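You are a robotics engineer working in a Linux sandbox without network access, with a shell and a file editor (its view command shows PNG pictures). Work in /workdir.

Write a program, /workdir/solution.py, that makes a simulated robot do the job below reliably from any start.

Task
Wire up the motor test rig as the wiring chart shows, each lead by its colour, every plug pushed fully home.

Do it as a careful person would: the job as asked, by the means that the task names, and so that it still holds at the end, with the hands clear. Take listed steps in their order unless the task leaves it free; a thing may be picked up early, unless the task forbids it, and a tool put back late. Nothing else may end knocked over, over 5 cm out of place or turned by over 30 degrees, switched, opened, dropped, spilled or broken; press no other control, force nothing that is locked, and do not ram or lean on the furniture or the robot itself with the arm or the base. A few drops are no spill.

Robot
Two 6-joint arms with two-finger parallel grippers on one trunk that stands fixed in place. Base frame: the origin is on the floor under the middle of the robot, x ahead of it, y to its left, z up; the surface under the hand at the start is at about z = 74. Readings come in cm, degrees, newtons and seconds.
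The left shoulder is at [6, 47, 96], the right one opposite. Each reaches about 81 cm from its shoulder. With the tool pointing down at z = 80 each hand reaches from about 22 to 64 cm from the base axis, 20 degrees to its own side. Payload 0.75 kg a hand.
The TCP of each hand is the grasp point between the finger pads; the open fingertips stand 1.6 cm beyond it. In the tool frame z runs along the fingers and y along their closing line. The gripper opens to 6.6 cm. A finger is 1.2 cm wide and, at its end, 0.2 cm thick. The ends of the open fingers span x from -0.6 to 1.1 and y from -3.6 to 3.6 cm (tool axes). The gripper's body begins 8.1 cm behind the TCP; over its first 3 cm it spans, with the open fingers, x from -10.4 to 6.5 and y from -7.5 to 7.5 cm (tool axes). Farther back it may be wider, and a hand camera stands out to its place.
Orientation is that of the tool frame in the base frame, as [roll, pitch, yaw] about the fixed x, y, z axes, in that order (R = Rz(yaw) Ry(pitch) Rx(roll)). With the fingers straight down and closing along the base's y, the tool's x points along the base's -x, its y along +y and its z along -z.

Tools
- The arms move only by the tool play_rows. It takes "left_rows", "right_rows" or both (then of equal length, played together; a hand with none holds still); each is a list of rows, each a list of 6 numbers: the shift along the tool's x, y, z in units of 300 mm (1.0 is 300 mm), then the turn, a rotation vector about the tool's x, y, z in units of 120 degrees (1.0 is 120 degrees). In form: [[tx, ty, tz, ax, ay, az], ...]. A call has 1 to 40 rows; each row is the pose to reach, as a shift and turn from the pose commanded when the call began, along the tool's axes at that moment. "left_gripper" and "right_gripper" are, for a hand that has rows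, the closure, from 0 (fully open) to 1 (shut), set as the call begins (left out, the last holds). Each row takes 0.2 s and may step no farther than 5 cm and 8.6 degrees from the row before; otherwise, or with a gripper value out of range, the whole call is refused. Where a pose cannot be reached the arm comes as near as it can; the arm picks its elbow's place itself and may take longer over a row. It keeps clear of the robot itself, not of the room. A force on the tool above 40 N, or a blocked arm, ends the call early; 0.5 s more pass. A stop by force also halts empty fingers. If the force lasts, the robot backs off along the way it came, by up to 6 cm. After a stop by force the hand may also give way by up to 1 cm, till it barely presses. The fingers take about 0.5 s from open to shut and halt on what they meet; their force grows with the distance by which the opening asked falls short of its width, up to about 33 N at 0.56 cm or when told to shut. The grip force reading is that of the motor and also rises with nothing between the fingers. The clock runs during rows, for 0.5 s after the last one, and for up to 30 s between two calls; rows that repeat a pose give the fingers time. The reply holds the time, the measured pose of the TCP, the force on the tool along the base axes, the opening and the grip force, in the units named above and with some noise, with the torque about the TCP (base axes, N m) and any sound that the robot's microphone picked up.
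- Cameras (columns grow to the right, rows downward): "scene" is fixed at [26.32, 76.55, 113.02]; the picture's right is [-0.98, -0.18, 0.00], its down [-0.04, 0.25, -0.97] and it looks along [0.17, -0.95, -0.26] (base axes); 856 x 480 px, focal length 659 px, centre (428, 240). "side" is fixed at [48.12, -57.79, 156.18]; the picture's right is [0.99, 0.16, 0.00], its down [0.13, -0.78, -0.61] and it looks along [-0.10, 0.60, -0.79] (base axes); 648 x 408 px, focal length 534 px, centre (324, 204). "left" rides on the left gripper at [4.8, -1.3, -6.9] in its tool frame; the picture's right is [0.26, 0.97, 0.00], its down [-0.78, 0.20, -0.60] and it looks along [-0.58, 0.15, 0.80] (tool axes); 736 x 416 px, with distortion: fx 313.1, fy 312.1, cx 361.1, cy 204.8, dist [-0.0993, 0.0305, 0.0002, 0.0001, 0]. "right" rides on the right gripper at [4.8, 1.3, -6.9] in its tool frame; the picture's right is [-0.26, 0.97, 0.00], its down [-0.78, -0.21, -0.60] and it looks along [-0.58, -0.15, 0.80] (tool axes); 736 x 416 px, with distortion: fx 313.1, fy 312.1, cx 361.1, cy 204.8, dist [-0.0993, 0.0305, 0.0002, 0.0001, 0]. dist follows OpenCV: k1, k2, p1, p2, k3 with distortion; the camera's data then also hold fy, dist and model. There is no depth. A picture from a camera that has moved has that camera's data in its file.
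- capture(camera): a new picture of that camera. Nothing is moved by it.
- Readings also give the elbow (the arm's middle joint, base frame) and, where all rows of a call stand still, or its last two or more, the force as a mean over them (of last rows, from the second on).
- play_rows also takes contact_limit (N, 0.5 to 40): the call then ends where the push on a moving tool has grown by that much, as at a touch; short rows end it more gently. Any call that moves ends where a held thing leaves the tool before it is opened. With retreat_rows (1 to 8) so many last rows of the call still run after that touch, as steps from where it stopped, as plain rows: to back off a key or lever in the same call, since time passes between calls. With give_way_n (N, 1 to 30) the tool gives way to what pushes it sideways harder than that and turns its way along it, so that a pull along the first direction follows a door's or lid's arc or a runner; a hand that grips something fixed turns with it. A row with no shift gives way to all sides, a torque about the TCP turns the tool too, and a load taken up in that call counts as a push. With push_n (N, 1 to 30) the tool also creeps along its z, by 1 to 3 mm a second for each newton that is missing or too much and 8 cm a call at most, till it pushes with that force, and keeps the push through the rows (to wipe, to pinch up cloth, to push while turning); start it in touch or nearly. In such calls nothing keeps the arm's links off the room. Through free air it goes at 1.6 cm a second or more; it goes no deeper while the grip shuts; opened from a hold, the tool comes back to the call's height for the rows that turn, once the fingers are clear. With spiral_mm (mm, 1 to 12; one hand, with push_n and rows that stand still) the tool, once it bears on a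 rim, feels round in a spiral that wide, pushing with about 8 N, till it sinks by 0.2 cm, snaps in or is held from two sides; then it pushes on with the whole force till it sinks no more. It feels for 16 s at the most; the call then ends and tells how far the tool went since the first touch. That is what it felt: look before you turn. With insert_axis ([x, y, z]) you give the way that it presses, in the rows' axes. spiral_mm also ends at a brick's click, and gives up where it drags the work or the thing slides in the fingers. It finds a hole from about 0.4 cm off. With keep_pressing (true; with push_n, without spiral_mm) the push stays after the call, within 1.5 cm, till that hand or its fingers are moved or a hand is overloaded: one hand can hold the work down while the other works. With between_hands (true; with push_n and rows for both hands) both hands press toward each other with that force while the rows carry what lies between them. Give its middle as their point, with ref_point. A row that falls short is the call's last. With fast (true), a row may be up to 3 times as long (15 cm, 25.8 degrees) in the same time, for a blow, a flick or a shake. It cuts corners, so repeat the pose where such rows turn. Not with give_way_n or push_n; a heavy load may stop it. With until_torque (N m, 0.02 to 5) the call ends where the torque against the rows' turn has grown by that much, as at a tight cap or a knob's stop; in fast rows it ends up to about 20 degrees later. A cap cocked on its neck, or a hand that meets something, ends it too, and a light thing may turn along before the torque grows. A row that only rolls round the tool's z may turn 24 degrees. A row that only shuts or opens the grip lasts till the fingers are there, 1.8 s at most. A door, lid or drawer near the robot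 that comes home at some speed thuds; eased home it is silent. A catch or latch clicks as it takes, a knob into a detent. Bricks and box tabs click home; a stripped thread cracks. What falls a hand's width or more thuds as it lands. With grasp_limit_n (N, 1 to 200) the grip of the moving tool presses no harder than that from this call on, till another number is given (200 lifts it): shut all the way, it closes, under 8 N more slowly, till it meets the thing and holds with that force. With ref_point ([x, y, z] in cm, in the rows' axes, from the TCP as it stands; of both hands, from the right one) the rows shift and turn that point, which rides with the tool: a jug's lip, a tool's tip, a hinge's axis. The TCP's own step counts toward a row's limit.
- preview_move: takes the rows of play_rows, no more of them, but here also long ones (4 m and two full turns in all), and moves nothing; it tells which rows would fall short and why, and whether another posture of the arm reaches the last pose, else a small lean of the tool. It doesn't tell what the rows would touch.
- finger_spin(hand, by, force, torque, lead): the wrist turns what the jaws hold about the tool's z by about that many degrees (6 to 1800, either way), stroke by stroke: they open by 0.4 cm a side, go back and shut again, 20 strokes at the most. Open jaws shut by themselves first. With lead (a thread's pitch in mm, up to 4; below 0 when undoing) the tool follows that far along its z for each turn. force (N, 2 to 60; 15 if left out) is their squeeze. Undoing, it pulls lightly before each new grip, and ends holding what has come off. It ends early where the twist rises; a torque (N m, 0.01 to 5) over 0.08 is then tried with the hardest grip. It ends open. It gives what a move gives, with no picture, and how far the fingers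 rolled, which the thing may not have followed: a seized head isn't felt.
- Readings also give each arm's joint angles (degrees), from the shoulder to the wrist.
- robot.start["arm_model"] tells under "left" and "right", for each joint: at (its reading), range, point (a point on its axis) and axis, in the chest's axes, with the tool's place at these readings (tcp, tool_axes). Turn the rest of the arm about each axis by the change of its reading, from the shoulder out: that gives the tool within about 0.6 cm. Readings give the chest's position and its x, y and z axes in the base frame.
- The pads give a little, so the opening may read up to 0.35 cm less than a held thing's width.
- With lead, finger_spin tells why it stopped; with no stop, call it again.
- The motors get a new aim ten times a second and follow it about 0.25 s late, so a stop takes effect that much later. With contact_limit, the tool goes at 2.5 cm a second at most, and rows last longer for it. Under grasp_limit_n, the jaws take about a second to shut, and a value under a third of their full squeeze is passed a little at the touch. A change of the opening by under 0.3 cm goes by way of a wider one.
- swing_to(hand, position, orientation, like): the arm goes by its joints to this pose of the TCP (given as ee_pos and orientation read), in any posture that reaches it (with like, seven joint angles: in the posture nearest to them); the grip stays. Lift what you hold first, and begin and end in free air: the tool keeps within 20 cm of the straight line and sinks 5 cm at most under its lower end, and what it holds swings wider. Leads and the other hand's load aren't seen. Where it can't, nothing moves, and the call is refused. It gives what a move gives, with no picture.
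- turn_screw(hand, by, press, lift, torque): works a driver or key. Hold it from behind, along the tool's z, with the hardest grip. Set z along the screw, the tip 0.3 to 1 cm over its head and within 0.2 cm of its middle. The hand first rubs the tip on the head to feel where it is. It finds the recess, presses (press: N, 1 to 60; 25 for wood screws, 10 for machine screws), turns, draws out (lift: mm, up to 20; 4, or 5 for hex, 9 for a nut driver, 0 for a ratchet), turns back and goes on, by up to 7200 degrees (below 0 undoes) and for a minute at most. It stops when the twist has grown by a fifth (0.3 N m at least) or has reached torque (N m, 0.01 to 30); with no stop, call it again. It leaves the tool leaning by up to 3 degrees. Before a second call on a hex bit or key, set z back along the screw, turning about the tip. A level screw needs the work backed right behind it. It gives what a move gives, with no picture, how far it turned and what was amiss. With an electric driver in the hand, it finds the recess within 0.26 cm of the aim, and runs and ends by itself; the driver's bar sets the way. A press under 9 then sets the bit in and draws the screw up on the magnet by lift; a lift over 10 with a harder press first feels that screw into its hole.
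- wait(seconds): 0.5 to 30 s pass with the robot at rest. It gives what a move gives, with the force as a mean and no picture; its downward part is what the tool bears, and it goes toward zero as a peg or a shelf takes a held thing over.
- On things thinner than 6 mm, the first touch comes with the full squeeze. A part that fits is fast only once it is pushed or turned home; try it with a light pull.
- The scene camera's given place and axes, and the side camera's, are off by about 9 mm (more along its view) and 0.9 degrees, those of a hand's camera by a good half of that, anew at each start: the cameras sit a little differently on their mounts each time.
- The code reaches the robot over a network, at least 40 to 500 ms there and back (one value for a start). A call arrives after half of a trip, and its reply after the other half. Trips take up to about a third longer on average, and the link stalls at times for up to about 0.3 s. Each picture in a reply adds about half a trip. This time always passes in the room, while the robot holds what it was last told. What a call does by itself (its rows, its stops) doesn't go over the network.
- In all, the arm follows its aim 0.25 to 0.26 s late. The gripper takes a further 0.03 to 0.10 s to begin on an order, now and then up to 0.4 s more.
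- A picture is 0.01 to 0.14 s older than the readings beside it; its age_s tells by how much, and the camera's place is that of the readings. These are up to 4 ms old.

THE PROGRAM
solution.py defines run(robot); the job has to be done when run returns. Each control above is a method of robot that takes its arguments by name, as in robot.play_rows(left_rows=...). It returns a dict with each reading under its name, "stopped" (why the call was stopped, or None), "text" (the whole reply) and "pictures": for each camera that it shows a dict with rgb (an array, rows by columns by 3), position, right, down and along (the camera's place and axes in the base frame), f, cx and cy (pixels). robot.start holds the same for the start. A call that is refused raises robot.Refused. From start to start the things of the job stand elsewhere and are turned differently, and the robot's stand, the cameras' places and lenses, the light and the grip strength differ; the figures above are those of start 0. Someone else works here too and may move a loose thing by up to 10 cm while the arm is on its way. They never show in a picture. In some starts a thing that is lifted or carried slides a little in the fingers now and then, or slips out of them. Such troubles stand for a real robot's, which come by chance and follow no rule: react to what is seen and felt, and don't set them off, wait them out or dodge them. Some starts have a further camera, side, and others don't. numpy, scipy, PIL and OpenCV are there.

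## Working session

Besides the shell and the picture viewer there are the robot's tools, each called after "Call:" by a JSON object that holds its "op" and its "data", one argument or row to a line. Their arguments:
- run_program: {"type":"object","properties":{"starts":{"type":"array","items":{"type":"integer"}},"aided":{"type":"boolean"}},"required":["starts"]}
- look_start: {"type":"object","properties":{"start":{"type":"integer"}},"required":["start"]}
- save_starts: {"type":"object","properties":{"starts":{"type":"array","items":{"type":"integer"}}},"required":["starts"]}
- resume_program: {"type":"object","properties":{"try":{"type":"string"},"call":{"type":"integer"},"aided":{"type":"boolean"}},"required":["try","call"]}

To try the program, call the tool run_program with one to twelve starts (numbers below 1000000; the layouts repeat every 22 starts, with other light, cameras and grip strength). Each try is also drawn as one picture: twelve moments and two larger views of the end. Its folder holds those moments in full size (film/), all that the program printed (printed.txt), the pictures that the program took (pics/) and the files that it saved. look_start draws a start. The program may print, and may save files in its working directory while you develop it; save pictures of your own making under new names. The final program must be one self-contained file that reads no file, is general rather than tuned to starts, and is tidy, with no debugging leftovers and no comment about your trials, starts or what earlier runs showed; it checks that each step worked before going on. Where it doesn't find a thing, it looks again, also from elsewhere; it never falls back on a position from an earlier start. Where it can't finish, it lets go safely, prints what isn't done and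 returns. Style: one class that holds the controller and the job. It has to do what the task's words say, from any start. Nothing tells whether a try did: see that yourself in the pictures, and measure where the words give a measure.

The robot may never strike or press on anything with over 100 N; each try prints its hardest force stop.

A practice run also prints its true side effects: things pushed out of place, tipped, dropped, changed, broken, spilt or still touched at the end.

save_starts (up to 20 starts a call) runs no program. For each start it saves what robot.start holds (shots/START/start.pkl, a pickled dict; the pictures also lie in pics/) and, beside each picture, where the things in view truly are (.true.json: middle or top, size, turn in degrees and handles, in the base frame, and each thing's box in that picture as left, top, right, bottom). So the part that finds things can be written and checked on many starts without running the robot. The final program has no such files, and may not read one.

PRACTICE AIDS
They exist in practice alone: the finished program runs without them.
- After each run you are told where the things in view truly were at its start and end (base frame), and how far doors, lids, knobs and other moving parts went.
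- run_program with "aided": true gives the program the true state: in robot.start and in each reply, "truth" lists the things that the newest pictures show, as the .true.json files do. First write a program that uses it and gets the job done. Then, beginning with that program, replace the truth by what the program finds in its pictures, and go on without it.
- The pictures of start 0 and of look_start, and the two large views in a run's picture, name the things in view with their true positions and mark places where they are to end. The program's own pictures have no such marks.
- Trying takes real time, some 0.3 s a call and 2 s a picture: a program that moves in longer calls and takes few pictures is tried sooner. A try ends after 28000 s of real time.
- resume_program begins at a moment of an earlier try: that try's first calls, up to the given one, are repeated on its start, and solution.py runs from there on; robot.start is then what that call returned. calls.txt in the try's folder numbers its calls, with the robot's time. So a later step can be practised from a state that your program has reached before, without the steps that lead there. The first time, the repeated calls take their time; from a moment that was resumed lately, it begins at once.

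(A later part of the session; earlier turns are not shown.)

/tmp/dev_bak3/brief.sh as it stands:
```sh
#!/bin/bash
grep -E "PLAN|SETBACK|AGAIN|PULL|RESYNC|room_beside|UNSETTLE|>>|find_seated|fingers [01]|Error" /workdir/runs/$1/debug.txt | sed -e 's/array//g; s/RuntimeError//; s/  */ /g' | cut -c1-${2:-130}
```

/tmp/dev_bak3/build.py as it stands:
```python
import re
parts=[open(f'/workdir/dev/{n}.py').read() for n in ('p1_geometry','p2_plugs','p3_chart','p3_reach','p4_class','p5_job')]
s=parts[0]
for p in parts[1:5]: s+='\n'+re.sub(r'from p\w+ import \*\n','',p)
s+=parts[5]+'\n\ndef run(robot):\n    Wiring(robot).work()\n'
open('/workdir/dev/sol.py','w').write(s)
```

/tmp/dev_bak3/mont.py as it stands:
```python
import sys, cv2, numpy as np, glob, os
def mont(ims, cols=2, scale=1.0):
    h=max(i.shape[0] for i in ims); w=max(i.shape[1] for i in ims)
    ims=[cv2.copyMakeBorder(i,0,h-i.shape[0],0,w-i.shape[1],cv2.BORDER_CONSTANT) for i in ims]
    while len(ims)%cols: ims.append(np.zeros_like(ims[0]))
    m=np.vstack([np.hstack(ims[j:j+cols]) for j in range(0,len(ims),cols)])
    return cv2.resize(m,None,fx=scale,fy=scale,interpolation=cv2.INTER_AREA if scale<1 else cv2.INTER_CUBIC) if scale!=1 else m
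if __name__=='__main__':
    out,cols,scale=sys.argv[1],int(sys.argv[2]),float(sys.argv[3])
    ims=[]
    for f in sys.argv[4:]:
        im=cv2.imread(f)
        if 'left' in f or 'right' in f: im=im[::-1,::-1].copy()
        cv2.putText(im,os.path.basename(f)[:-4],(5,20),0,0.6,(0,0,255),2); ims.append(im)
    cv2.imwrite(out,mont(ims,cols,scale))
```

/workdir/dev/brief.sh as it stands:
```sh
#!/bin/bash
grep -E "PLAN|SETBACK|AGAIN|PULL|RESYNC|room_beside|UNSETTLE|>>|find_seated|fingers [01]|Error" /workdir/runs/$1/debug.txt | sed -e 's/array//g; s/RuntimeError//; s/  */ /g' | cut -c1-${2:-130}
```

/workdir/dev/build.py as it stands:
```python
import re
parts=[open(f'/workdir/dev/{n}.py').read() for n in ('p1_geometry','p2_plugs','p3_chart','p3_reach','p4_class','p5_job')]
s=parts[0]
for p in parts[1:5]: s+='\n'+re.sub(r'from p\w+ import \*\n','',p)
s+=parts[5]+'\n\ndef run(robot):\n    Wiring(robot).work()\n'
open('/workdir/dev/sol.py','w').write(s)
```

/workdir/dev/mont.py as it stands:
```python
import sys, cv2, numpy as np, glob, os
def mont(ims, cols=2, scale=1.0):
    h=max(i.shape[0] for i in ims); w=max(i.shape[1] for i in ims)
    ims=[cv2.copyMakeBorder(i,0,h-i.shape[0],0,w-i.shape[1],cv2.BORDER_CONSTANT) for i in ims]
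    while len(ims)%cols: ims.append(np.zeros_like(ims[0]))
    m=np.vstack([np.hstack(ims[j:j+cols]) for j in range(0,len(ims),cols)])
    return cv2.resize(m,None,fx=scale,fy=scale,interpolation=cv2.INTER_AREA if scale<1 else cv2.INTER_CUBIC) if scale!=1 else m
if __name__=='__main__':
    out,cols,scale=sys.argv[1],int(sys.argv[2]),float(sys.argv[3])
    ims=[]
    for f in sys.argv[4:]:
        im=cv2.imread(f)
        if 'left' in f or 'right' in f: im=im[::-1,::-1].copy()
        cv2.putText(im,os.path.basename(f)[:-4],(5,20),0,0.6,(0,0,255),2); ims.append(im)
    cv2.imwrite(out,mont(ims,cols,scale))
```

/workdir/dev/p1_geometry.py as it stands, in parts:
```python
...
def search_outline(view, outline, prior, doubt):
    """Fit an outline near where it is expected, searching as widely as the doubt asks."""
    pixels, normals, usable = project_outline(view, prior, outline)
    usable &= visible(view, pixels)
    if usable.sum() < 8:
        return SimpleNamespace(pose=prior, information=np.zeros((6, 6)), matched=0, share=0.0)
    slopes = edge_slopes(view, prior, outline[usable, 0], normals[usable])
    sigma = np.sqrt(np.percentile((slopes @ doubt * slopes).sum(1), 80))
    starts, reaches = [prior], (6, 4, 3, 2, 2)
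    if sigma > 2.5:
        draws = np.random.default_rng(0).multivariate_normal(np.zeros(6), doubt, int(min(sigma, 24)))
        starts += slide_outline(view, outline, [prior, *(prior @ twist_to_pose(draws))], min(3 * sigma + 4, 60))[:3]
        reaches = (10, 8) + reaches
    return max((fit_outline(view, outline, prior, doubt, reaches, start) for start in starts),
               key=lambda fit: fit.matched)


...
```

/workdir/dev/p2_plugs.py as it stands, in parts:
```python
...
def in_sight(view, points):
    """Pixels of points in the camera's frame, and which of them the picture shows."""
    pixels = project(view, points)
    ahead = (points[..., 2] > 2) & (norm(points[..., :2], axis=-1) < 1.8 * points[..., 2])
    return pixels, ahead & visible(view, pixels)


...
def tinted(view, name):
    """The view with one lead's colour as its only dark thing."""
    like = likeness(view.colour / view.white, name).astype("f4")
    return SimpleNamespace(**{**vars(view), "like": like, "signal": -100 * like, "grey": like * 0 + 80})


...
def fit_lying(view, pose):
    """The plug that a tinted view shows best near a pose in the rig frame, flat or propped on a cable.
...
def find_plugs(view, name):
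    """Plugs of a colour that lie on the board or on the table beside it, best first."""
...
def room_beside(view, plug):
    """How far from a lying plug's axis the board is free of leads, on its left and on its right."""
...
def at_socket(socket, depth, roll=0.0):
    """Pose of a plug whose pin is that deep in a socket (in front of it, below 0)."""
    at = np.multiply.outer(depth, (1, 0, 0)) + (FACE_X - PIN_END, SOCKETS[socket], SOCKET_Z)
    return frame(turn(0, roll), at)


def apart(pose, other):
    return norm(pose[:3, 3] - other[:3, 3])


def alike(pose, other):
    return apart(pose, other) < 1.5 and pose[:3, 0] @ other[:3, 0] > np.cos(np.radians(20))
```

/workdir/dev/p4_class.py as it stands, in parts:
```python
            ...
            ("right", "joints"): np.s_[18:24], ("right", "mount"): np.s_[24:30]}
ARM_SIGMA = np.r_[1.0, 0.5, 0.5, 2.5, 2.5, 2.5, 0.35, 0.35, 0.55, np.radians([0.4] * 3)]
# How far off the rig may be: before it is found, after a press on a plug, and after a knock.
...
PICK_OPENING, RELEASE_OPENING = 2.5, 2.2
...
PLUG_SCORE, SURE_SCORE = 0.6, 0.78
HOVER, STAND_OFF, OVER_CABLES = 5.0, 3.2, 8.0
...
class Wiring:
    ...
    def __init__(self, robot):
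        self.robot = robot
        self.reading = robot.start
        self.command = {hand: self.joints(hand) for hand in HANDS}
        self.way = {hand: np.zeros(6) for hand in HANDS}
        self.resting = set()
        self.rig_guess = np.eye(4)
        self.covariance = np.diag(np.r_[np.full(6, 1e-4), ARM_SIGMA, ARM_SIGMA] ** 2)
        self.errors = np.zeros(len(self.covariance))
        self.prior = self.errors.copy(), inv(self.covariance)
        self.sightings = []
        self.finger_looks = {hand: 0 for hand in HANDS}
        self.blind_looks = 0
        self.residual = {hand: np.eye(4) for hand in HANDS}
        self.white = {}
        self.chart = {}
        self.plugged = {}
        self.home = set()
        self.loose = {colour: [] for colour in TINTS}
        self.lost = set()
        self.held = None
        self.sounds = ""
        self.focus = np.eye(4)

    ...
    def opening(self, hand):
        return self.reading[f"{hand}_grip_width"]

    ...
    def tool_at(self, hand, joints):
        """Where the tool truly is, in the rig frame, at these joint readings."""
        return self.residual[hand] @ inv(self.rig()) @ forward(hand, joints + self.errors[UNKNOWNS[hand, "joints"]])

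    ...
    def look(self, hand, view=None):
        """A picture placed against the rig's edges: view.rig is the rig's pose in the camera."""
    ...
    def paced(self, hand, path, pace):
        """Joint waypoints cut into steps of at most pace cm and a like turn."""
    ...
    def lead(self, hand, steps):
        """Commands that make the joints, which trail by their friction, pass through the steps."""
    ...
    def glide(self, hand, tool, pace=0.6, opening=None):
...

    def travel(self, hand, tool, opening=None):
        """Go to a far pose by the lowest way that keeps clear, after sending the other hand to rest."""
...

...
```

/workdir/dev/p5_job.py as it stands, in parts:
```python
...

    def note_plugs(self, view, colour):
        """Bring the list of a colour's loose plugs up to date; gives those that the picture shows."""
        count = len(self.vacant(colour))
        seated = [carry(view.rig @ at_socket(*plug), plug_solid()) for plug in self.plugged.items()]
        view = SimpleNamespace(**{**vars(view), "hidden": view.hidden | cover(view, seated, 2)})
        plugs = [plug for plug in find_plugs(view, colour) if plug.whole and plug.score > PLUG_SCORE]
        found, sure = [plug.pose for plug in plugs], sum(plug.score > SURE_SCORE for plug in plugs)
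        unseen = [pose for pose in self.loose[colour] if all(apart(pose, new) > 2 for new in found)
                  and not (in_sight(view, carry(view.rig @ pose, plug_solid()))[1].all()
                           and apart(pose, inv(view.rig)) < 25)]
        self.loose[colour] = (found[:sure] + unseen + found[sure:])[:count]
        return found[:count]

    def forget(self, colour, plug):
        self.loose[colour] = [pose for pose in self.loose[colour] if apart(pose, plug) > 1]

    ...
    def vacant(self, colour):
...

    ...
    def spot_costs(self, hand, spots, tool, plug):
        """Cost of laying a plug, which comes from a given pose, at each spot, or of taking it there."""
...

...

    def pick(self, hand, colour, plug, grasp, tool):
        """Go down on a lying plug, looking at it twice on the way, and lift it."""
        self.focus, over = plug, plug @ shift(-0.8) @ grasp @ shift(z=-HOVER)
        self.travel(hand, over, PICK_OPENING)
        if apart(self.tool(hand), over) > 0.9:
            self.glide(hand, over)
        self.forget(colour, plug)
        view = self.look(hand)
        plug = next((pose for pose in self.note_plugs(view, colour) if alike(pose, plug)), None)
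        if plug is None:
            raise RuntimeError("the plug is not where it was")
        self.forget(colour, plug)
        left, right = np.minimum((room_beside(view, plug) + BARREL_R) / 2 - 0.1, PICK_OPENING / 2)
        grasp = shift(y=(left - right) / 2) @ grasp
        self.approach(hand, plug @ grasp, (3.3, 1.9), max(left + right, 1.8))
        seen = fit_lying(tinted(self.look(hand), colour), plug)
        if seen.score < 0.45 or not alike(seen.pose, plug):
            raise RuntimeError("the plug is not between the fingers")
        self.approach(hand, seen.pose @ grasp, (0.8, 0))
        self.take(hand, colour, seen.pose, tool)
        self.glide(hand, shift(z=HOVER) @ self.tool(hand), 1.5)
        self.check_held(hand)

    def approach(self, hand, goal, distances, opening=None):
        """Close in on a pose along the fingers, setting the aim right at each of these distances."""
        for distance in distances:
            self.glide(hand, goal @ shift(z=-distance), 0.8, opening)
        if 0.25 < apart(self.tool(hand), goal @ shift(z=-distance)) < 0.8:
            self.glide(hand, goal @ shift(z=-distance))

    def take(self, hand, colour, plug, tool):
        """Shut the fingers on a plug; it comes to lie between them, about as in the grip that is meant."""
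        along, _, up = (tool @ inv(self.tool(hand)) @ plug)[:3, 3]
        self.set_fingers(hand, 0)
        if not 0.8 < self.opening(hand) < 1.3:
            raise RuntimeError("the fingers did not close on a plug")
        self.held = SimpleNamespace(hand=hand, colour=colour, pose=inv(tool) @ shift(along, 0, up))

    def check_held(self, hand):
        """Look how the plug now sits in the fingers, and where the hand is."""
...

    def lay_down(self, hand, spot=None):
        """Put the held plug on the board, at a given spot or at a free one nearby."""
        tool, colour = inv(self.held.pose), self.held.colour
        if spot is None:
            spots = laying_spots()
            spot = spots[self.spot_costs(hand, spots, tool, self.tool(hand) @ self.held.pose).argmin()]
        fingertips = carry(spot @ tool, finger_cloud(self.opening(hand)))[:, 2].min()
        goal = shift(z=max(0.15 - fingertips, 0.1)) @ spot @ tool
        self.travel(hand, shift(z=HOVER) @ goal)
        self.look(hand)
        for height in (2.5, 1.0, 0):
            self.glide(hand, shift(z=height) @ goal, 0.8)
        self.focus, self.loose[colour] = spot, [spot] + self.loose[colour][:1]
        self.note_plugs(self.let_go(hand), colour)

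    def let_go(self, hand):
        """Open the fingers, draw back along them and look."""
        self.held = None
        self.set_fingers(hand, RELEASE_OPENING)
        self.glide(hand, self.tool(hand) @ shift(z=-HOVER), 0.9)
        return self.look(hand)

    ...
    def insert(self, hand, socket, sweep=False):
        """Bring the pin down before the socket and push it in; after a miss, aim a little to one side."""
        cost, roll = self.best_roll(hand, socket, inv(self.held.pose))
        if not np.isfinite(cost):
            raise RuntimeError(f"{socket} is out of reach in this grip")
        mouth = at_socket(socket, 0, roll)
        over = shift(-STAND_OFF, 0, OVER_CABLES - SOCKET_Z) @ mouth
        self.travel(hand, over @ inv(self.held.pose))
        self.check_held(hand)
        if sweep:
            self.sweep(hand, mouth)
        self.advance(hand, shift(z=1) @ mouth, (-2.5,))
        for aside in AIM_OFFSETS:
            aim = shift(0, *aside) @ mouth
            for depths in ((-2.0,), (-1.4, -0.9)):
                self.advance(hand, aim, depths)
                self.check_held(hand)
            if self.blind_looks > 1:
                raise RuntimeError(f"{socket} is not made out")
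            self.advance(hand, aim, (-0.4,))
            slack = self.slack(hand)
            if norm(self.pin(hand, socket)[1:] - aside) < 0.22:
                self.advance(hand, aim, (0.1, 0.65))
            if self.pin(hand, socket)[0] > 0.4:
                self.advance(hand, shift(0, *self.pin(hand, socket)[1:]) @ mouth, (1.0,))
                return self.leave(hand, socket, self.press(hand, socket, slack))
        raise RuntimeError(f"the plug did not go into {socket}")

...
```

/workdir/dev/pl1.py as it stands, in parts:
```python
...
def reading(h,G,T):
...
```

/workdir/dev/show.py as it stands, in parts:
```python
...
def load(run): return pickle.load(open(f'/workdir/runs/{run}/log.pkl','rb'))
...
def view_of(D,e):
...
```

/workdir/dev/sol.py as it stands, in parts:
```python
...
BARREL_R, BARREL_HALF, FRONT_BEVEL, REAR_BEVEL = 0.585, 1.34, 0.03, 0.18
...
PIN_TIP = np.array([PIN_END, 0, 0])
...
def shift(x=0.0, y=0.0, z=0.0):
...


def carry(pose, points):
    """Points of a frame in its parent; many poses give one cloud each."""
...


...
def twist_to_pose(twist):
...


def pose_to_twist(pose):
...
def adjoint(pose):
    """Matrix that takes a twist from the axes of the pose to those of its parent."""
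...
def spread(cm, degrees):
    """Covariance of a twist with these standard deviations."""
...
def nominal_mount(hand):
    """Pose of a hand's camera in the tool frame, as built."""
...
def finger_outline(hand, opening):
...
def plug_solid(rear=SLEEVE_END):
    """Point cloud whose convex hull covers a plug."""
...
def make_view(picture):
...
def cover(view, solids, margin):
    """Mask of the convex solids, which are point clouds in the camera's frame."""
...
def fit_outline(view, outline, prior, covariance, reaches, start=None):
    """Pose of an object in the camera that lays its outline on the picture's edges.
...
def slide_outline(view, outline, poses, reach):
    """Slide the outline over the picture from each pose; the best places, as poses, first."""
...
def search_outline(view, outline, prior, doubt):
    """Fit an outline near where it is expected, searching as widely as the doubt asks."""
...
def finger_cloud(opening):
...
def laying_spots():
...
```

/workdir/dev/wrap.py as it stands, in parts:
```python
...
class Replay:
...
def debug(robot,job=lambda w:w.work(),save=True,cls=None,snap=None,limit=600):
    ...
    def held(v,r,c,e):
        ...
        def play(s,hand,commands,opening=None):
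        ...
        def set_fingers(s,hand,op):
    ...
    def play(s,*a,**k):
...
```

Call:
{"op": "save_starts", "data": {
  "starts": [120,121,122,123,124,125,126,127,128,129,130,131,132,133,134,135,136,137,138,139]
}}

```text
shots/120: start.pkl, pics/000_scene.true.json, pics/000_right.true.json, pics/000_left.true.json, pics/000_side.true.json
shots/121: start.pkl, pics/000_scene.true.json, pics/000_right.true.json, pics/000_left.true.json, pics/000_side.true.json
shots/122: start.pkl, pics/000_scene.true.json, pics/000_right.true.json, pics/000_left.true.json, pics/000_side.true.json
shots/123: start.pkl, pics/000_scene.true.json, pics/000_right.true.json, pics/000_left.true.json, pics/000_side.true.json
shots/124: start.pkl, pics/000_scene.true.json, pics/000_right.true.json, pics/000_left.true.json, pics/000_side.true.json
shots/125: start.pkl, pics/000_scene.true.json, pics/000_right.true.json, pics/000_left.true.json, pics/000_side.true.json
shots/126: start.pkl, pics/000_scene.true.json, pics/000_right.true.json, pics/000_left.true.json, pics/000_side.true.json
shots/127: start.pkl, pics/000_scene.true.json, pics/000_right.true.json, pics/000_left.true.json, pics/000_side.true.json
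shots/128: start.pkl, pics/000_scene.true.json, pics/000_right.true.json, pics/000_left.true.json, pics/000_side.true.json
shots/129: start.pkl, pics/000_scene.true.json, pics/000_right.true.json, pics/000_left.true.json, pics/000_side.true.json
shots/130: start.pkl, pics/000_scene.true.json, pics/000_right.true.json, pics/000_left.true.json, pics/000_side.true.json
shots/131: start.pkl, pics/000_scene.true.json, pics/000_right.true.json, pics/000_left.true.json, pics/000_side.true.json
shots/132: start.pkl, pics/000_scene.true.json, pics/000_right.true.json, pics/000_left.true.json, pics/000_side.true.json
shots/133: start.pkl, pics/000_scene.true.json, pics/000_right.true.json, pics/000_left.true.json, pics/000_side.true.json
shots/134: start.pkl, pics/000_scene.true.json, pics/000_right.true.json, pics/000_left.true.json, pics/000_side.true.json
shots/135: start.pkl, pics/000_scene.true.json, pics/000_right.true.json, pics/000_left.true.json, pics/000_side.true.json
shots/136: start.pkl, pics/000_scene.true.json, pics/000_right.true.json, pics/000_left.true.json, pics/000_side.true.json
shots/137: start.pkl, pics/000_scene.true.json, pics/000_right.true.json, pics/000_left.true.json, pics/000_side.true.json
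shots/138: start.pkl, pics/000_scene.true.json, pics/000_right.true.json, pics/000_left.true.json, pics/000_side.true.json
shots/139: start.pkl, pics/000_scene.true.json, pics/000_right.true.json, pics/000_left.true.json, pics/000_side.true.json
```

```bash
cd /workdir; cat > dev/m2.py <<'E'
import sys,os; sys.path.insert(0,'/workdir/dev')
from show import *
cov=np.diag(ARM_SIGMA[6:]**2); rows=[]
def exhaustive(v,hand,op):
    M=nominal_mount(hand); A=adjoint(M); doubt=A@cov@A.T+spread(.02,.15); O=finger_outline(hand,op); prior=inv(M)
    draws=np.random.default_rng(1).multivariate_normal(np.zeros(6),doubt*2,80)
    starts=slide_outline(v,O,list(prior@twist_to_pose(draws)),70)[:12]
    return max((fit_outline(v,O,prior,doubt,(10,8,6,4,3,2,2),s) for s in starts),key=lambda f:f.matched)
out={}
for n in sorted(map(int,os.listdir('shots'))):
    S=pickle.load(open(f'shots/{n}/start.pkl','rb'))
    for hand in HANDS:
        v=make_view(S['pictures'][hand]); M=nominal_mount(hand); A=adjoint(M); op=S[hand+'_grip_width']
        f=search_outline(v,finger_outline(hand,op),inv(M),A@cov@A.T+spread(.02,.15)); g=exhaustive(v,hand,op)
        d=lambda f:pose_to_twist(inv(M)@inv(f.pose))*[1,1,1,57.3,57.3,57.3]
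        rows.append(d(g)); out[n,hand]=g.pose
        if f.share<.9 or norm(d(f)-d(g))>.3: print(n,hand,f.matched,round(f.share,2),d(f),'|',g.matched,round(g.share,2),d(g))
rows=np.array(rows); print(len(rows),rows.mean(0),rows.std(0),np.abs(rows).max(0)); pickle.dump(out,open('/tmp/mounts.pkl','wb'))
E
python3 dev/m2.py
```

```text
8 left 68 0.81 [-0.04 -0.05 -0.68 -0.21 -0.55  0.89] | 78 0.93 [-0.36  0.11 -1.36 -0.27  0.08  0.05]
13 right 74 0.88 [-0.03 -0.12  0.18  0.21 -0.19  0.58] | 74 0.88 [-0.03 -0.12  0.18  0.21 -0.19  0.58]
18 left 69 0.82 [ 0.02  0.47  0.13 -0.06  0.28  0.14] | 69 0.82 [ 0.02  0.47  0.13 -0.06  0.27  0.15]
106 left 74 0.88 [ 0.36  0.28  0.24  0.22  0.12 -0.27] | 74 0.88 [ 0.36  0.28  0.24  0.22  0.12 -0.28]
114 right 68 0.81 [-0.22  0.04 -0.66 -0.17  0.25 -0.47] | 83 0.99 [ 0.03  0.26 -1.4   0.09  0.09  0.55]
117 right 68 0.81 [-0.29 -0.09 -0.71  0.04  0.35 -0.83] | 73 0.87 [ 0.05  0.11 -1.45  0.28 -0.33  0.1 ]
128 left 72 0.86 [ 0.25  0.48 -1.42 -0.01  0.12 -0.01] | 72 0.86 [ 0.25  0.48 -1.42 -0.01  0.13 -0.01]
226 right 64 0.76 [ 0.08 -0.76 -0.82 -0.14  0.32 -0.56] | 79 0.94 [ 0.33 -0.56 -1.43  0.42  0.1   0.46]
132 [ 0.03  0.09 -0.16 -0.07  0.03  0.  ] [0.32 0.33 0.62 0.25 0.22 0.32] [0.79 0.72 1.57 0.73 0.66 0.91]
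```

```bash
cd /workdir; python3 - <<'E'
def sub(f,a,b):
    s=open(f).read(); assert s.count(a)==1,(f,a,s.count(a)); open(f,'w').write(s.replace(a,b))
f='dev/p1_geometry.py'
sub(f,'''        draws = np.random.default_rng(0).multivariate_normal(np.zeros(6), doubt, int(min(sigma, 24)))
        starts += slide_outline(view, outline, [prior, *(prior @ twist_to_pose(draws))], min(3 * sigma + 4, 60))[:3]
''','''        count = int(min(4 * sigma, 10000 / usable.sum(), 100))
        draws = np.random.default_rng(0).multivariate_normal(np.zeros(6), 2 * doubt, count)
        slid = slide_outline(view, outline, [prior, *(prior @ twist_to_pose(draws))], min(3 * sigma + 4, 60))
        starts += slid[:3 + count // 8]
''')
sub('dev/p4_class.py','2.5, 0.35, 0.35, 0.55,','2.5, 0.38, 0.38, 0.7,')
E
python3 dev/build.py; sed -i 's/doubt\*2,80)/doubt*2.5,200)/; s/70)\[:12\]/70)[:30]/' dev/m2.py; time python3 dev/m2.py; grep -E "find_plugs" runs/018_start226/debug.txt | sed -n 6,16p | cut -c1-170; python3 dev/show.py 018_start226 52 54 56 58
```

```text
13 right 74 0.88 [-0.03 -0.12  0.18  0.21 -0.19  0.58] | 74 0.88 [-0.03 -0.12  0.18  0.21 -0.19  0.58]
18 left 69 0.82 [ 0.02  0.47  0.13 -0.06  0.27  0.15] | 69 0.82 [ 0.02  0.47  0.13 -0.06  0.27  0.14]
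106 left 74 0.88 [ 0.36  0.28  0.24  0.22  0.11 -0.27] | 74 0.88 [ 0.36  0.28  0.24  0.22  0.11 -0.27]
117 right 73 0.87 [ 0.05  0.11 -1.45  0.29 -0.33  0.1 ] | 73 0.87 [ 0.05  0.11 -1.45  0.28 -0.33  0.1 ]
128 left 72 0.86 [ 0.25  0.48 -1.42  0.01  0.12 -0.01] | 72 0.86 [ 0.25  0.48 -1.42  0.01  0.12 -0.01]
132 [ 0.03  0.09 -0.16 -0.07  0.04  0.  ] [0.32 0.33 0.62 0.25 0.22 0.32] [0.8  0.72 1.57 0.74 0.64 0.91]
[26]    find_plugs blue [-0.33 -5.61] 90/-0 s1.00 part e[-0.02 -0.04 -0.01] [ 3.23 -5.6 ] 89/-0 s1.00 e[-0.06  0.02 -0.01]
[52]    find_plugs blue [ -2.92 -27.84] -67/0 s0.74 e[ 0.18  0.22 -0.31]
[54]    find_plugs blue [ -3.19 -28.43] -45/-0 s0.85 e[ 0.07 -0.26 -0.31]
[56]    find_plugs blue [ -3.   -27.63] 120/-0 s0.54 e[-0.35  1.32 -0.31]
[58]    find_plugs blue [ -2.77 -27.98] -68/0 s1.00 e[ 0.31  0.08 -0.31] [-1.56 -6.33] 84/-0 s1.00 e[-0.01  0.06 -0.01]
[60]    find_plugs blue [ -4.22 -27.59] -41/0 s0.56 e[-0.94  0.6  -0.31]
[65]    find_plugs blue [ -2.77 -27.97] -68/0 s1.00 e[ 0.32  0.09 -0.31] [-1.54 -6.33] 84/-0 s1.00 e[ 0.01  0.06 -0.01]
[67]    find_plugs blue [ -3.15 -28.5 ] -45/0 s0.77 e[ 0.1  -0.32 -0.31]
[69]    find_plugs blue [ -3.02 -27.55] 121/0 s0.57 e[-0.38  1.4  -0.31]
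[71]    find_plugs blue [ -2.76 -27.98] -68/-0 s1.00 e[ 0.32  0.09 -0.31] [-1.53 -6.35] 84/0 s1.00 e[ 0.01  0.05 -0.01]
[73]    find_plugs blue [ -4.18 -27.63] -43/0 s0.65 e[-0.91  0.56 -0.31]
real	5m36.167s
user	5m35.021s
sys	0m0.677s
```

View /workdir/v/a.jpg

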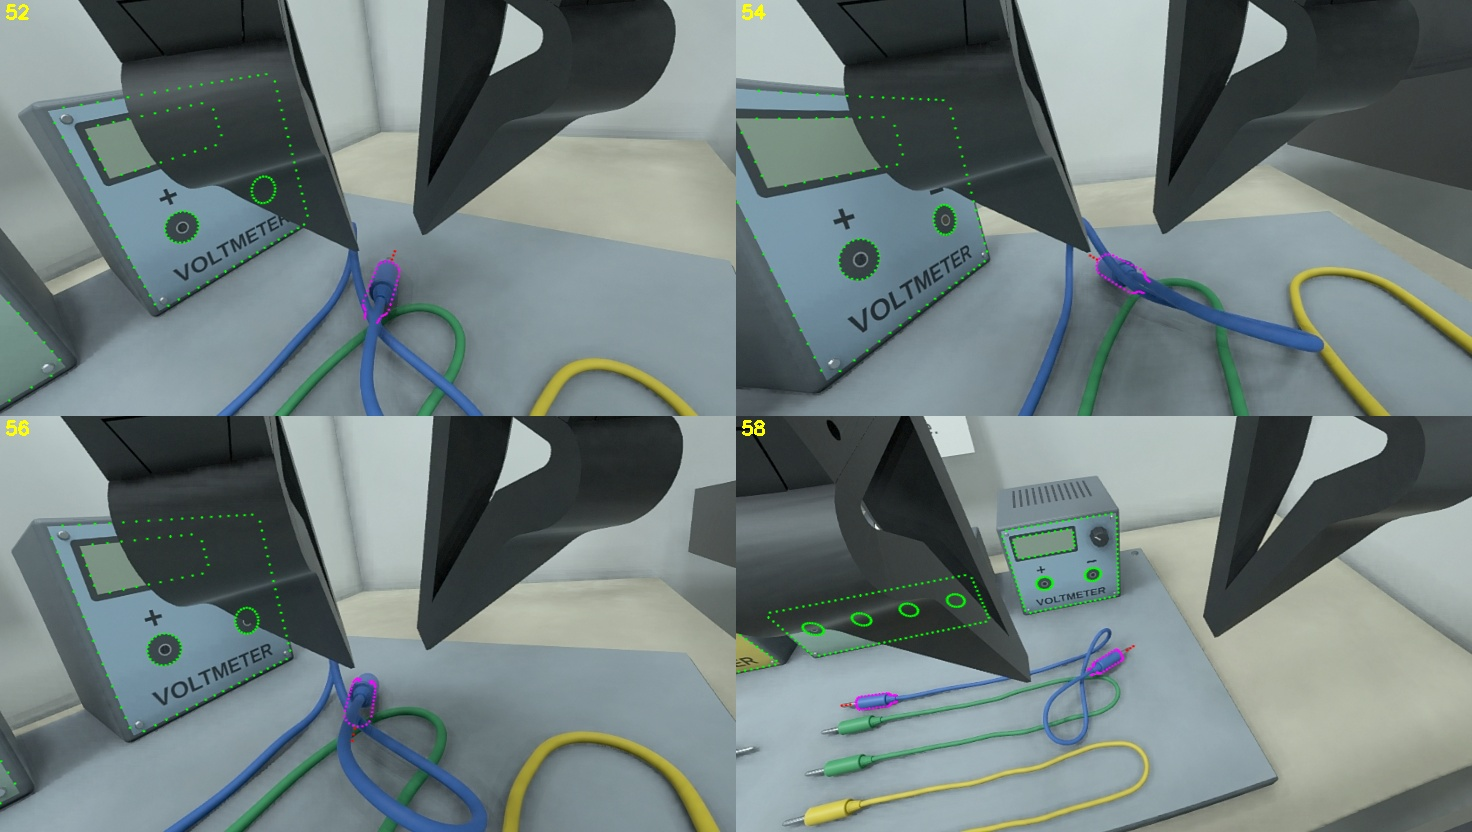

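```bash
cd /workdir; for r in 115 340 455; do echo == $r; bash dev/brief.sh 018_start$r 100 | grep -E "PLAN|SETB|UNS|AGAIN|RESY|>> [^N]" | cut -c1-90; grep -E "find_seated" runs/018_start$r/debug.txt | awk '{printf "%s/%s ", $7,$9}'; echo; grep -E "find_held" runs/018_start$r/debug.txt | awk '{print $5}' | sort -n | head -3 | tr '\n' ' '; grep -c "look .* 0 0" runs/018_start$r/debug.txt; done; grep -B12 -A6 SETBACK runs/018_start455/debug.txt | grep find_plugs | cut -c1-200
```

```text
== 115
[0] UNSETTLE 4.0
[25] PLAN voltmeter - right from [ 3.14 -5.63] 93 pitch 33 skew,roll [-10. -20.] spot None
[56] PLAN voltmeter + right from [-3.76 -5.64] 92 pitch 27 skew,roll [-0. -5.] spot None
[85] PLAN motor S- right from [-0.4 -5.6] 93 pitch 33 skew,roll [ -5. -10.] spot None
[87] SETBACK connect ('the plug is not where it was')
[89] PLAN motor S- right from [-2.3 -6.2] 81 pitch 27 skew,roll [-0. -5.] spot None
[118] PLAN motor S+ right from [-7.31 -5.62] 92 pitch 27 skew,roll [-0. 0.] spot None
[148] PLAN supply - left from [-3.77 6.21] -90 pitch 27 skew,roll [-0. 0.] spot None
[178] PLAN supply + left from [-10.71 6.27] -90 pitch 33 skew,roll [-0. 0.] spot None
[207] PLAN ammeter IN left from [-14.29 5.97] -90 pitch 27 skew,roll [-0. 0.] spot None
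[237] PLAN motor - left from [-7.3 6.22] -89 pitch 27 skew,roll [-0. 0.] spot None
[270] PLAN motor + left from [-10.76 -5.61] 92 pitch 21 skew,roll [-5. -5.] spot None
[319] PLAN ammeter OUT left from [-14.88 -5.45] 71 pitch 33 skew,roll [ 0. -5.] spot None
1.73/1.0 1.71/1.0 1.75/1.0 1.78/1.0 1.84/0.96 1.8/1.0 1.79/1.0 1.84/0.82 1.76/1.0 1.65/0.7 1.82/1.0 1.79/1.0 1.82/1.0 1.67/0.73 1.75/1.0 1.81/0.96 1.74/0.64 1.77/1.0 1.65/1.0 1.73/1.0 
0.69 0.77 0.78 6
== 340
[0] UNSETTLE 4.0
[24] PLAN voltmeter - right from [ 3.15 -5.61] 93 pitch 33 skew,roll [-10. -20.] spot None
[53] PLAN voltmeter + right from [-3.75 -5.61] 91 pitch 27 skew,roll [-0. 0.] spot None
[82] PLAN motor S- right from [-0.41 -5.59] 91 pitch 21 skew,roll [ 0. -5.] spot None
[112] PLAN motor S+ right from [-7.32 -5.61] 91 pitch 27 skew,roll [-0. 0.] spot None
[141] PLAN supply - left from [-3.78 6.19] -91 pitch 33 skew,roll [-0. 5.] spot None
[183] PLAN supply + left from [-10.7 6.15] -88 pitch 39 skew,roll [-0. 0.] spot None
[214] PLAN ammeter IN left from [-14.28 5.76] -87 pitch 27 skew,roll [-0. 0.] spot None
[251] PLAN motor - right from [-7.32 6.15] -91 pitch 21 skew,roll [-0. 5.] spot None
[282] AGAIN motor -
[295] PLAN motor + right from [-10.71 -5.67] 91 pitch 27 skew,roll [-0. 0.] spot None
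[323] PLAN ammeter OUT right from [-14.32 -5.68] 91 pitch 33 skew,roll [-0. 0.] spot None
[325] SETBACK connect ('the plug is not where it was')
[325] PLAN ammeter OUT right from [-13.76 -2.37] 55 pitch 33 skew,roll [ 5. 10.] spot None
[356] AGAIN ammeter OUT
1.7/1.0 1.77/1.0 1.71/1.0 1.68/1.0 1.84/0.96 1.89/0.95 1.68/1.0 1.62/0.95 1.78/0.76 1.71/1.0 1.31/0.75 1.55/0.72 1.78/1.0 1.76/1.0 1.67/1.0 1.63/0.25 1.64/0.72 1.73/1.0 1.74/0.9 1.65/1.0 1.66/1.0 1.68/1.0 1.64/1.0 
0.56 0.6 0.67 2
== 455
[0] UNSETTLE 4.0
[27] PLAN voltmeter - right from [ 3.16 -5.66] 93 pitch 39 skew,roll [-15. -15.] spot None
[57] PLAN voltmeter + right from [-3.76 -5.58] 91 pitch 27 skew,roll [-0. 0.] spot None
[86] PLAN motor S- right from [-0.4 -5.61] 92 pitch 21 skew,roll [ 0. -5.] spot None
[88] SETBACK connect ('the plug is not where it was')
[90] PLAN motor S- right from [-2.21 -5.98] 78 pitch 27 skew,roll [0. 5.] spot None
[118] PLAN motor S+ right from [-7.33 -5.47] 90 pitch 27 skew,roll [-0. 0.] spot None
[150] PLAN supply - left from [-7.35 6.19] -91 pitch 27 skew,roll [-0. 0.] spot None
[183] PLAN supply + left from [-10.74 6.25] -91 pitch 39 skew,roll [-0. -5.] spot None
[212] PLAN ammeter IN left from [-14.33 5.85] -89 pitch 27 skew,roll [ -0. -15.] spot None
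[252] PLAN motor - left from [-4.1 6.2] -98 pitch 27 skew,roll [-0. 0.] spot None
[281] PLAN motor + right from [-10.71 -5.59] 91 pitch 27 skew,roll [0. 5.] spot None
[311] PLAN ammeter OUT right from [-14.3 -5.58] 90 pitch 33 skew,roll [5. 5.] spot None
[313] SETBACK connect ('the plug is not where it was')
[313] PLAN ammeter OUT right from [-14.74 -5.45] 70 pitch 33 skew,roll [ 0. 20.] spot None
1.77/0.99 1.7/1.0 1.67/1.0 1.69/1.0 1.72/0.88 1.91/1.0 1.81/1.0 1.78/0.89 1.77/1.0 1.72/0.72 1.65/1.0 1.77/1.0 1.75/1.0 1.78/0.81 1.78/1.0 1.78/0.88 1.7/0.77 1.63/1.0 1.68/1.0 1.79/1.0 
0.58 0.6 0.67 5
[88]    find_plugs blue [-2.21 -6.04] 83/0 s1.00 part e[-0.05  0.03 -0.01]
[90]    find_plugs blue [-2.21 -5.98] 78/0 s0.90 e[-0.    0.07 -0.01]
[313]    find_plugs yellow [-14.74  -5.45] 70/0 s1.00 e[ 0.11 -0.18 -0.01]
[315]    find_plugs yellow [-14.77  -5.38] 70/0 s1.00 e[ 0.08 -0.11 -0.01]
```

```bash
cd /workdir; sed -n '/^\[27[0-9]\]/,/^\[296\]/p' runs/018_start340/debug.txt | grep -E "pin|PRESS|>>|AGAIN|seated|PULL" | cut -c1-160|head -30; echo; sed -n '/^\[34[0-9]\]/,/^\[372\]/p' runs/018_start340/debug.txt | grep -E "pin|PRESS|>>|AGAIN|seated|PULL" | cut -c1-160 | head -30; grep -E "^\[(14[6-9]|15[0-2])\].*find_plugs|^\[27\].*find_plugs black" runs/018_start455/debug.txt | cut -c1-200
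```

```text
[271]    pin [-0.37  0.07 -0.02] dF [1.22 0.33 0.1 ] |F| 13.32 dq [-0.45  0.67 -1.03  0.47  0.03 -0.31]
[272]    pin [ 0.12 -0.08 -0.02] dF [-0.19  0.21 -1.2 ] |F| 14.42 dq [-0.47  0.74 -1.62  0.63  1.34 -1.4 ]
[273]    pin [ 0.5   0.01 -0.11] dF [-0.99  0.15  0.2 ] |F| 15.29 dq [-0.12  0.71 -1.15  0.1   0.45 -0.28]
[274]    pin [ 0.72 -0.01 -0.13] dF [-3.06  0.76  2.5 ] |F| 17.31 dq [-0.23  0.21 -0.3   0.26 -0.18 -0.44]
[274]  PRESS motor - from [ 0.72 -0.01 -0.13] q [ 36.2 -43.   78.1 -17.8  38.4  41.2] slack [-0.06 -0.67  0.19  0.09  0.02 -0.13]
[275]    pin [ 1.02 -0.04 -0.12] dF [-6.01  1.83 -2.89] |F| 6.92 dq [-0.7   0.01 -0.06  1.68 -0.83 -1.98]
[276]    pin [ 1.4  -0.03 -0.06] dF [-5.05  4.88 -2.59] |F| 7.48 dq [-0.69 -0.02  0.02  1.71 -1.21 -1.27]
[277]    pin [ 1.59 -0.04 -0.07] dF [-14.03   3.57  -2.18] |F| 14.64 dq [-0.81 -0.06  0.08  2.76 -0.86 -2.23]
[278]    pin [ 1.78 -0.02 -0.06] dF [-21.8   -1.22  -4.28] |F| 22.25 dq [-0.61  0.    0.02  2.09 -0.7  -2.18]
[279]    pin [ 1.78  0.   -0.09] dF [ 0.18 -0.31 -4.6 ] |F| 4.61 dq [ 0.08  0.08 -0.11 -0.27  0.14  0.2 ]
[282]    find_seated black motor - depth 1.62 s 0.95 true [array([ 5.46, -4.86,  4.  ])]
[282] AGAIN motor -
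[290]  PRESS motor - from [ 1.65  0.02 -0.04] q [ 37.2 -43.3  81.6 -30.3  30.8  53.7] slack [ 0.06 -0.53  0.13  0.25  0.13  0.05]
[291]    >> None snap
[291]    pin [ 1.8   0.01 -0.08] dF [-8.94 -0.42 -0.19] |F| 8.95 dq [-0.56 -0.   -0.08  1.94 -0.69 -1.84]
[292]    pin [ 1.8   0.01 -0.08] dF [ 7.55  6.4  -0.7 ] |F| 9.93 dq [ 0.01  0.04 -0.12  0.16  0.17 -0.06]
[295]    find_seated black motor - depth 1.78 s 0.76 true [array([ 5.56, -4.87,  4.  ])]

[340]    pin [-1.96 -0.04 -0.06] dF [0.25 0.99 0.6 ] |F| 14.21 dq [-0.56  1.59 -0.6  -0.61 -1.08  0.33]
[342]    pin [-1.38  0.04  0.  ] dF [-2.07 -1.29 -2.1 ] |F| 16.04 dq [-0.93  0.72 -2.06  4.28  0.69 -4.38]
[343]    pin [-0.99 -0.07  0.05] dF [-0.14 -0.79 -1.7 ] |F| 14.4 dq [-0.27  0.38 -0.83  0.03  0.53 -0.66]
[345]    pin [-0.37  0.06 -0.03] dF [-1.77 -1.31  0.2 ] |F| 16.57 dq [-0.53  0.97 -1.93  1.83  0.79 -2.18]
[346]    pin [ 0.13 -0.    0.04] dF [3.04 4.45 0.8 ] |F| 9.59 dq [-0.33  0.7  -1.73  0.84  1.35 -1.13]
[347]    pin [ 0.64 -0.02 -0.03] dF [-1.91 -2.    0.8 ] |F| 17.27 dq [-0.52  0.46 -0.58  0.52 -0.64 -0.95]
[348]    pin [ 0.79 -0.   -0.03] dF [-4.53 -2.47  0.1 ] |F| 19.33 dq [-0.14  0.26 -0.66  0.61  0.48 -0.69]
[348]  PRESS ammeter OUT from [ 0.79 -0.   -0.03] q [ 47.7 -34.2  64.9 -26.2  32.8  62.2] slack [ 0.06 -0.84  0.12  0.12 -0.01  0.09]
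[349]    pin [ 1.11 -0.04  0.05] dF [-1.76  6.7  -2.49] |F| 7.36 dq [-0.5   0.04 -0.19  1.11 -0.59 -1.12]
[350]    pin [ 1.37 -0.04  0.05] dF [-16.41  -1.54  -2.28] |F| 16.64 dq [-0.49  0.04  0.01  1.25 -0.92 -0.83]
[351]    pin [1.49 0.01 0.04] dF [-21.74  -4.07  -0.58] |F| 22.13 dq [-0.34  0.01 -0.01  1.32 -0.61 -1.02]
[352]    pin [ 1.59 -0.04  0.03] dF [-25.62  -5.37  -0.58] |F| 26.18 dq [-0.17 -0.02  0.17  0.1  -0.47 -0.13]
[353]    pin [ 1.56 -0.02  0.03] dF [-6.9  -7.34 -5.  ] |F| 11.25 dq [ 0.07  0.07 -0.24  0.08  0.42 -0.2 ]
[356]    find_seated yellow ammeter OUT depth 1.31 s 0.75 true [array([5.3 , 8.58, 4.  ])]
[356] AGAIN ammeter OUT
[364]  PRESS ammeter OUT from [ 1.33 -0.02 -0.02] q [ 52.5 -31.6  63.7 -48.8  39.2  79.3] slack [ 0.07 -0.7  -0.08  0.42  0.06 -0.08]
[365]    pin [1.46 0.01 0.01] dF [-7.01  3.87  0.12] |F| 8.01 dq [-0.22 -0.01 -0.13  0.46 -0.41  0.25]
[366]    >> None snap
[366]    pin [ 1.69 -0.03  0.05] dF [-12.09  -1.36  -1.79] |F| 12.3 dq [-0.31 -0.03  0.02 -0.01 -0.53 -0.62]
[367]    pin [ 1.69 -0.01  0.06] dF [-2.61 -5.77 -3.01] |F| 7.01 dq [ 0.02  0.03 -0.09  0.04  0.09 -0.11]
[370]    find_seated yellow ammeter OUT depth 1.55 s 0.72 true [array([5.69, 8.55, 4.  ])]
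[27]    find_plugs black [-7.33  6.18] -91/-0 s0.98 e[-0.11  0.07 -0.01] [-3.8   6.25] -92/-0 s0.96 part e[-0.2   0.12 -0.01]
[148]    find_plugs black [-7.34  6.15] -90/0 s0.89 e[-0.11  0.04 -0.01] [-3.82  6.85] 76/-0 s0.55 part e[-0.08  1.71 -0.01]
[150]    find_plugs black [-7.35  6.19] -91/0 s0.97 e[-0.13  0.08 -0.01] [-3.74  6.16] -89/-0 s0.90 part e[-0.11  0.03 -0.01]
```

```bash
cd /workdir; python3 - <<'E'
def sub(f,a,b):
    s=open(f).read(); assert s.count(a)==1,(f,a,s.count(a)); open(f,'w').write(s.replace(a,b))
def between(f,a,b,new):
    s=open(f).read(); i=s.index(a); j=s.index(b,i); open(f,'w').write(s[:i]+new+s[j:])
f='dev/p5_job.py'
between(f,'    def note_plugs','    def forget','''    def note_plugs(self, view, colour):
        """Bring the list of a colour's loose plugs up to date; gives those that the picture shows whole."""
        seated = [carry(view.rig @ at_socket(*plug), plug_solid()) for plug in self.plugged.items()]
        view = SimpleNamespace(**{**vars(view), "hidden": view.hidden | cover(view, seated, 2)})
        plugs = [plug for plug in find_plugs(view, colour) if plug.score > (PLUG_SCORE if plug.whole else SURE_SCORE)]
        sure = [plug.pose for plug in plugs if plug.whole and plug.score > SURE_SCORE]
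        unseen = [pose for pose in self.loose[colour] if apart(pose, inv(view.rig)) > 25
                  or not in_sight(view, carry(view.rig @ pose, plug_solid()))[1].all()]
        poses = sure + unseen + [plug.pose for plug in plugs]
        poses = [pose for k, pose in enumerate(poses) if all(apart(pose, other) > 2 for other in poses[:k])]
        self.loose[colour] = poses[:len(self.vacant(colour))]
        return [plug.pose for plug in plugs if plug.whole]

''')
between(f,'    def pick(','    def approach','''    def pick(self, hand, colour, plug, grasp, tool):
        """Go down on a lying plug, looking at it twice on the way, and lift it.

        Its own cable can hide a plug from the hand that comes for it. One that is found in the
        same place again after that is taken without these looks.
        """
        self.focus, over = plug, plug @ shift(-0.8) @ grasp @ shift(z=-HOVER)
        self.travel(hand, over, PICK_OPENING)
        if apart(self.tool(hand), over) > 0.9:
            self.glide(hand, over)
        self.forget(colour, plug)
        view = self.look(hand)
        seen = [pose for pose in self.note_plugs(view, colour) if alike(pose, plug)]
        hidden = any(alike(pose, plug) for pose in self.missed)
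        if not seen and not hidden:
            self.missed.append(plug)
            raise RuntimeError("the plug is not where it was")
        plug = (seen + [plug])[0]
        self.forget(colour, plug)
        left, right = np.minimum((room_beside(view, plug) + BARREL_R) / 2 - 0.1, PICK_OPENING / 2)
        grasp = shift(y=(left - right) / 2) @ grasp
        self.approach(hand, plug @ grasp, (3.3, 1.9), max(left + right, 1.8))
        near = fit_lying(tinted(self.look(hand), colour), plug)
        if near.score > 0.45 and alike(near.pose, plug):
            plug = near.pose
        elif not hidden:
            self.missed.append(plug)
            raise RuntimeError("the plug is not between the fingers")
        self.approach(hand, plug @ grasp, (0.8, 0))
        self.take(hand, colour, plug, tool)
        self.held.origin = self.tool(hand)
        self.glide(hand, shift(z=HOVER) @ self.tool(hand), 1.5)
        self.check_held(hand)

''')
sub(f,"self.held = SimpleNamespace(hand=hand, colour=colour, pose=inv(tool) @ shift(along, 0, up))","self.held = SimpleNamespace(colour=colour, pose=inv(tool) @ shift(along, 0, up), origin=None)")
between(f,'    def lay_down','    def let_go','''    def lay_down(self, hand, spot=None):
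        """Put the held plug down: at a given spot, else where it was picked up, else at a free spot nearby."""
        tool, colour, goal = inv(self.held.pose), self.held.colour, self.held.origin
        if spot is None and goal is None:
            spots = laying_spots()
            spot = spots[self.spot_costs(hand, spots, tool, self.tool(hand) @ self.held.pose).argmin()]
        if spot is not None:
            goal = spot @ tool
        lowest = min(carry(goal, finger_cloud(self.opening(hand)))[:, 2].min(),
                     carry(goal @ self.held.pose, np.vstack([plug_solid(), PIN_TIP]))[:, 2].min())
        goal = shift(z=0.12 - lowest) @ goal
        self.travel(hand, shift(z=HOVER) @ goal)
        self.look(hand)
        for height in (2.5, 1.0, 0):
            self.glide(hand, shift(z=height) @ goal, 0.8)
        self.focus = goal @ self.held.pose
        self.loose[colour] = [self.focus] + self.loose[colour][:1]
        self.note_plugs(self.let_go(hand), colour)

''')
sub(f,"if self.blind_looks > 1:","if self.blind_looks > 2:")
sub('dev/p4_class.py',"        self.lost = set()\n","        self.missed = []\n        self.lost = set()\n")
E
python3 dev/build.py; cat > dev/prof.py <<'E'
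import sys; sys.path.insert(0,'/workdir/dev')
from show import *
import cProfile,pstats,importlib.util
run=sys.argv[1]; D=load(run)
e=[e for e in D['P'] if e['fn']=='find_plugs'][:12]
def f():
    for x in e: sol.find_plugs(view_of(D,x),x['args'][0])
cProfile.run('f()','/tmp/p.out'); pstats.Stats('/tmp/p.out').sort_stats('cumtime').print_stats(14)
from collections import Counter
print(Counter(e['fn'] for e in D['P']))
E
python3 dev/prof.py 018_start115 | cut -c1-150 | tail -24; nproc; cat runs/018_start115/calls.txt | sed -n '20,34p' | cut -c1-100
```

```text
         1068910 function calls (1068900 primitive calls) in 15.535 seconds

   Ordered by: cumulative time
   List reduced from 193 to 14 due to restriction <14>

   ncalls  tottime  percall  cumtime  percall filename:lineno(function)
        1    0.000    0.000   15.535   15.535 {built-in method builtins.exec}
        1    0.000    0.000   15.535   15.535 <string>:1(<module>)
        1    0.014    0.014   15.535   15.535 /workdir/dev/prof.py:6(f)
       12    0.014    0.001   15.142    1.262 /workdir/dev/sol.py:545(find_plugs)
      142    0.005    0.000   10.895    0.077 /workdir/dev/sol.py:518(fit_lying)
      172    0.019    0.000   10.877    0.063 /workdir/dev/sol.py:528(fitted)
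      344    0.202    0.001   10.320    0.030 /workdir/dev/sol.py:468(climb)
     1032    0.011    0.000    9.746    0.009 /workdir/dev/sol.py:530(<lambda>)
     1204    0.728    0.001    9.672    0.008 /workdir/dev/sol.py:450(plug_scores)
     3612    0.011    0.000    5.078    0.001 /workdir/dev/sol.py:459(<genexpr>)
     2764    0.161    0.000    4.790    0.002 /workdir/dev/sol.py:405(in_sight)
       12    0.113    0.009    3.604    0.300 /workdir/dev/sol.py:483(thick_places)
     1204    1.116    0.001    3.173    0.003 /workdir/dev/sol.py:201(plug_outline)
      576    2.916    0.005    2.916    0.005 {filter2D}


Counter({'look': 96, 'find_held': 40, 'find_plugs': 27, 'find_seated': 20, 'room_beside': 10, 'rig_guesses': 1, 'chart_colours': 1})
2
20 35.4 s capture
21 39.1 s play_rows
22 39.1 s capture
23 44.4 s play_rows
24 47.9 s play_rows
25 47.9 s capture
26 60.6 s play_rows
27 66.1 s play_rows
28 67.5 s play_rows
29 67.6 s capture
30 70.2 s play_rows
31 71.6 s play_rows
32 71.7 s capture
33 73.3 s play_rows
34 74.5 s play_rows
```

```bash
cd /workdir; cat > solution.py <<'E'
import sys; sys.path.insert(0,'/workdir/dev')
import wrap, sol, numpy as np
class Clumsy(sol.Wiring):
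    """Practice only: lets a carried plug go now and then, to exercise the recovery."""
    rng=None; drops=0
    def move(s,hand,path,pace,opening=None):
        s.rng=s.rng or np.random.default_rng(int(abs(s.reading['left_ee_pos'][0])*1000))
        far=s.held and sol.apart(s.tool(hand),s.tool_at(hand,path[-1]))>3.5 and s.held.origin is not None
        if far and s.drops<3 and s.rng.random()<0.09:
            s.drops+=1
            c=s.lead(hand,s.paced(hand,path,pace)); c=c[:s.rng.integers(1,len(c)+1)]
            s.play(hand,c); held,s.held=s.held,None
            s.out('DROP',held.colour,(s.tool(hand)@held.pose)[:3,3])
            s.set_fingers(hand,2.0); s.set_fingers(hand,0)
            raise RuntimeError('dropped')
        super().move(hand,path,pace,opening)
def run(robot):
    wrap.debug(robot,cls=Clumsy,limit=750)
E
sed -i 's/PLAN|SETBACK/PLAN|DROP|SETBACK/' dev/brief.sh
```

```text
(no output)
```

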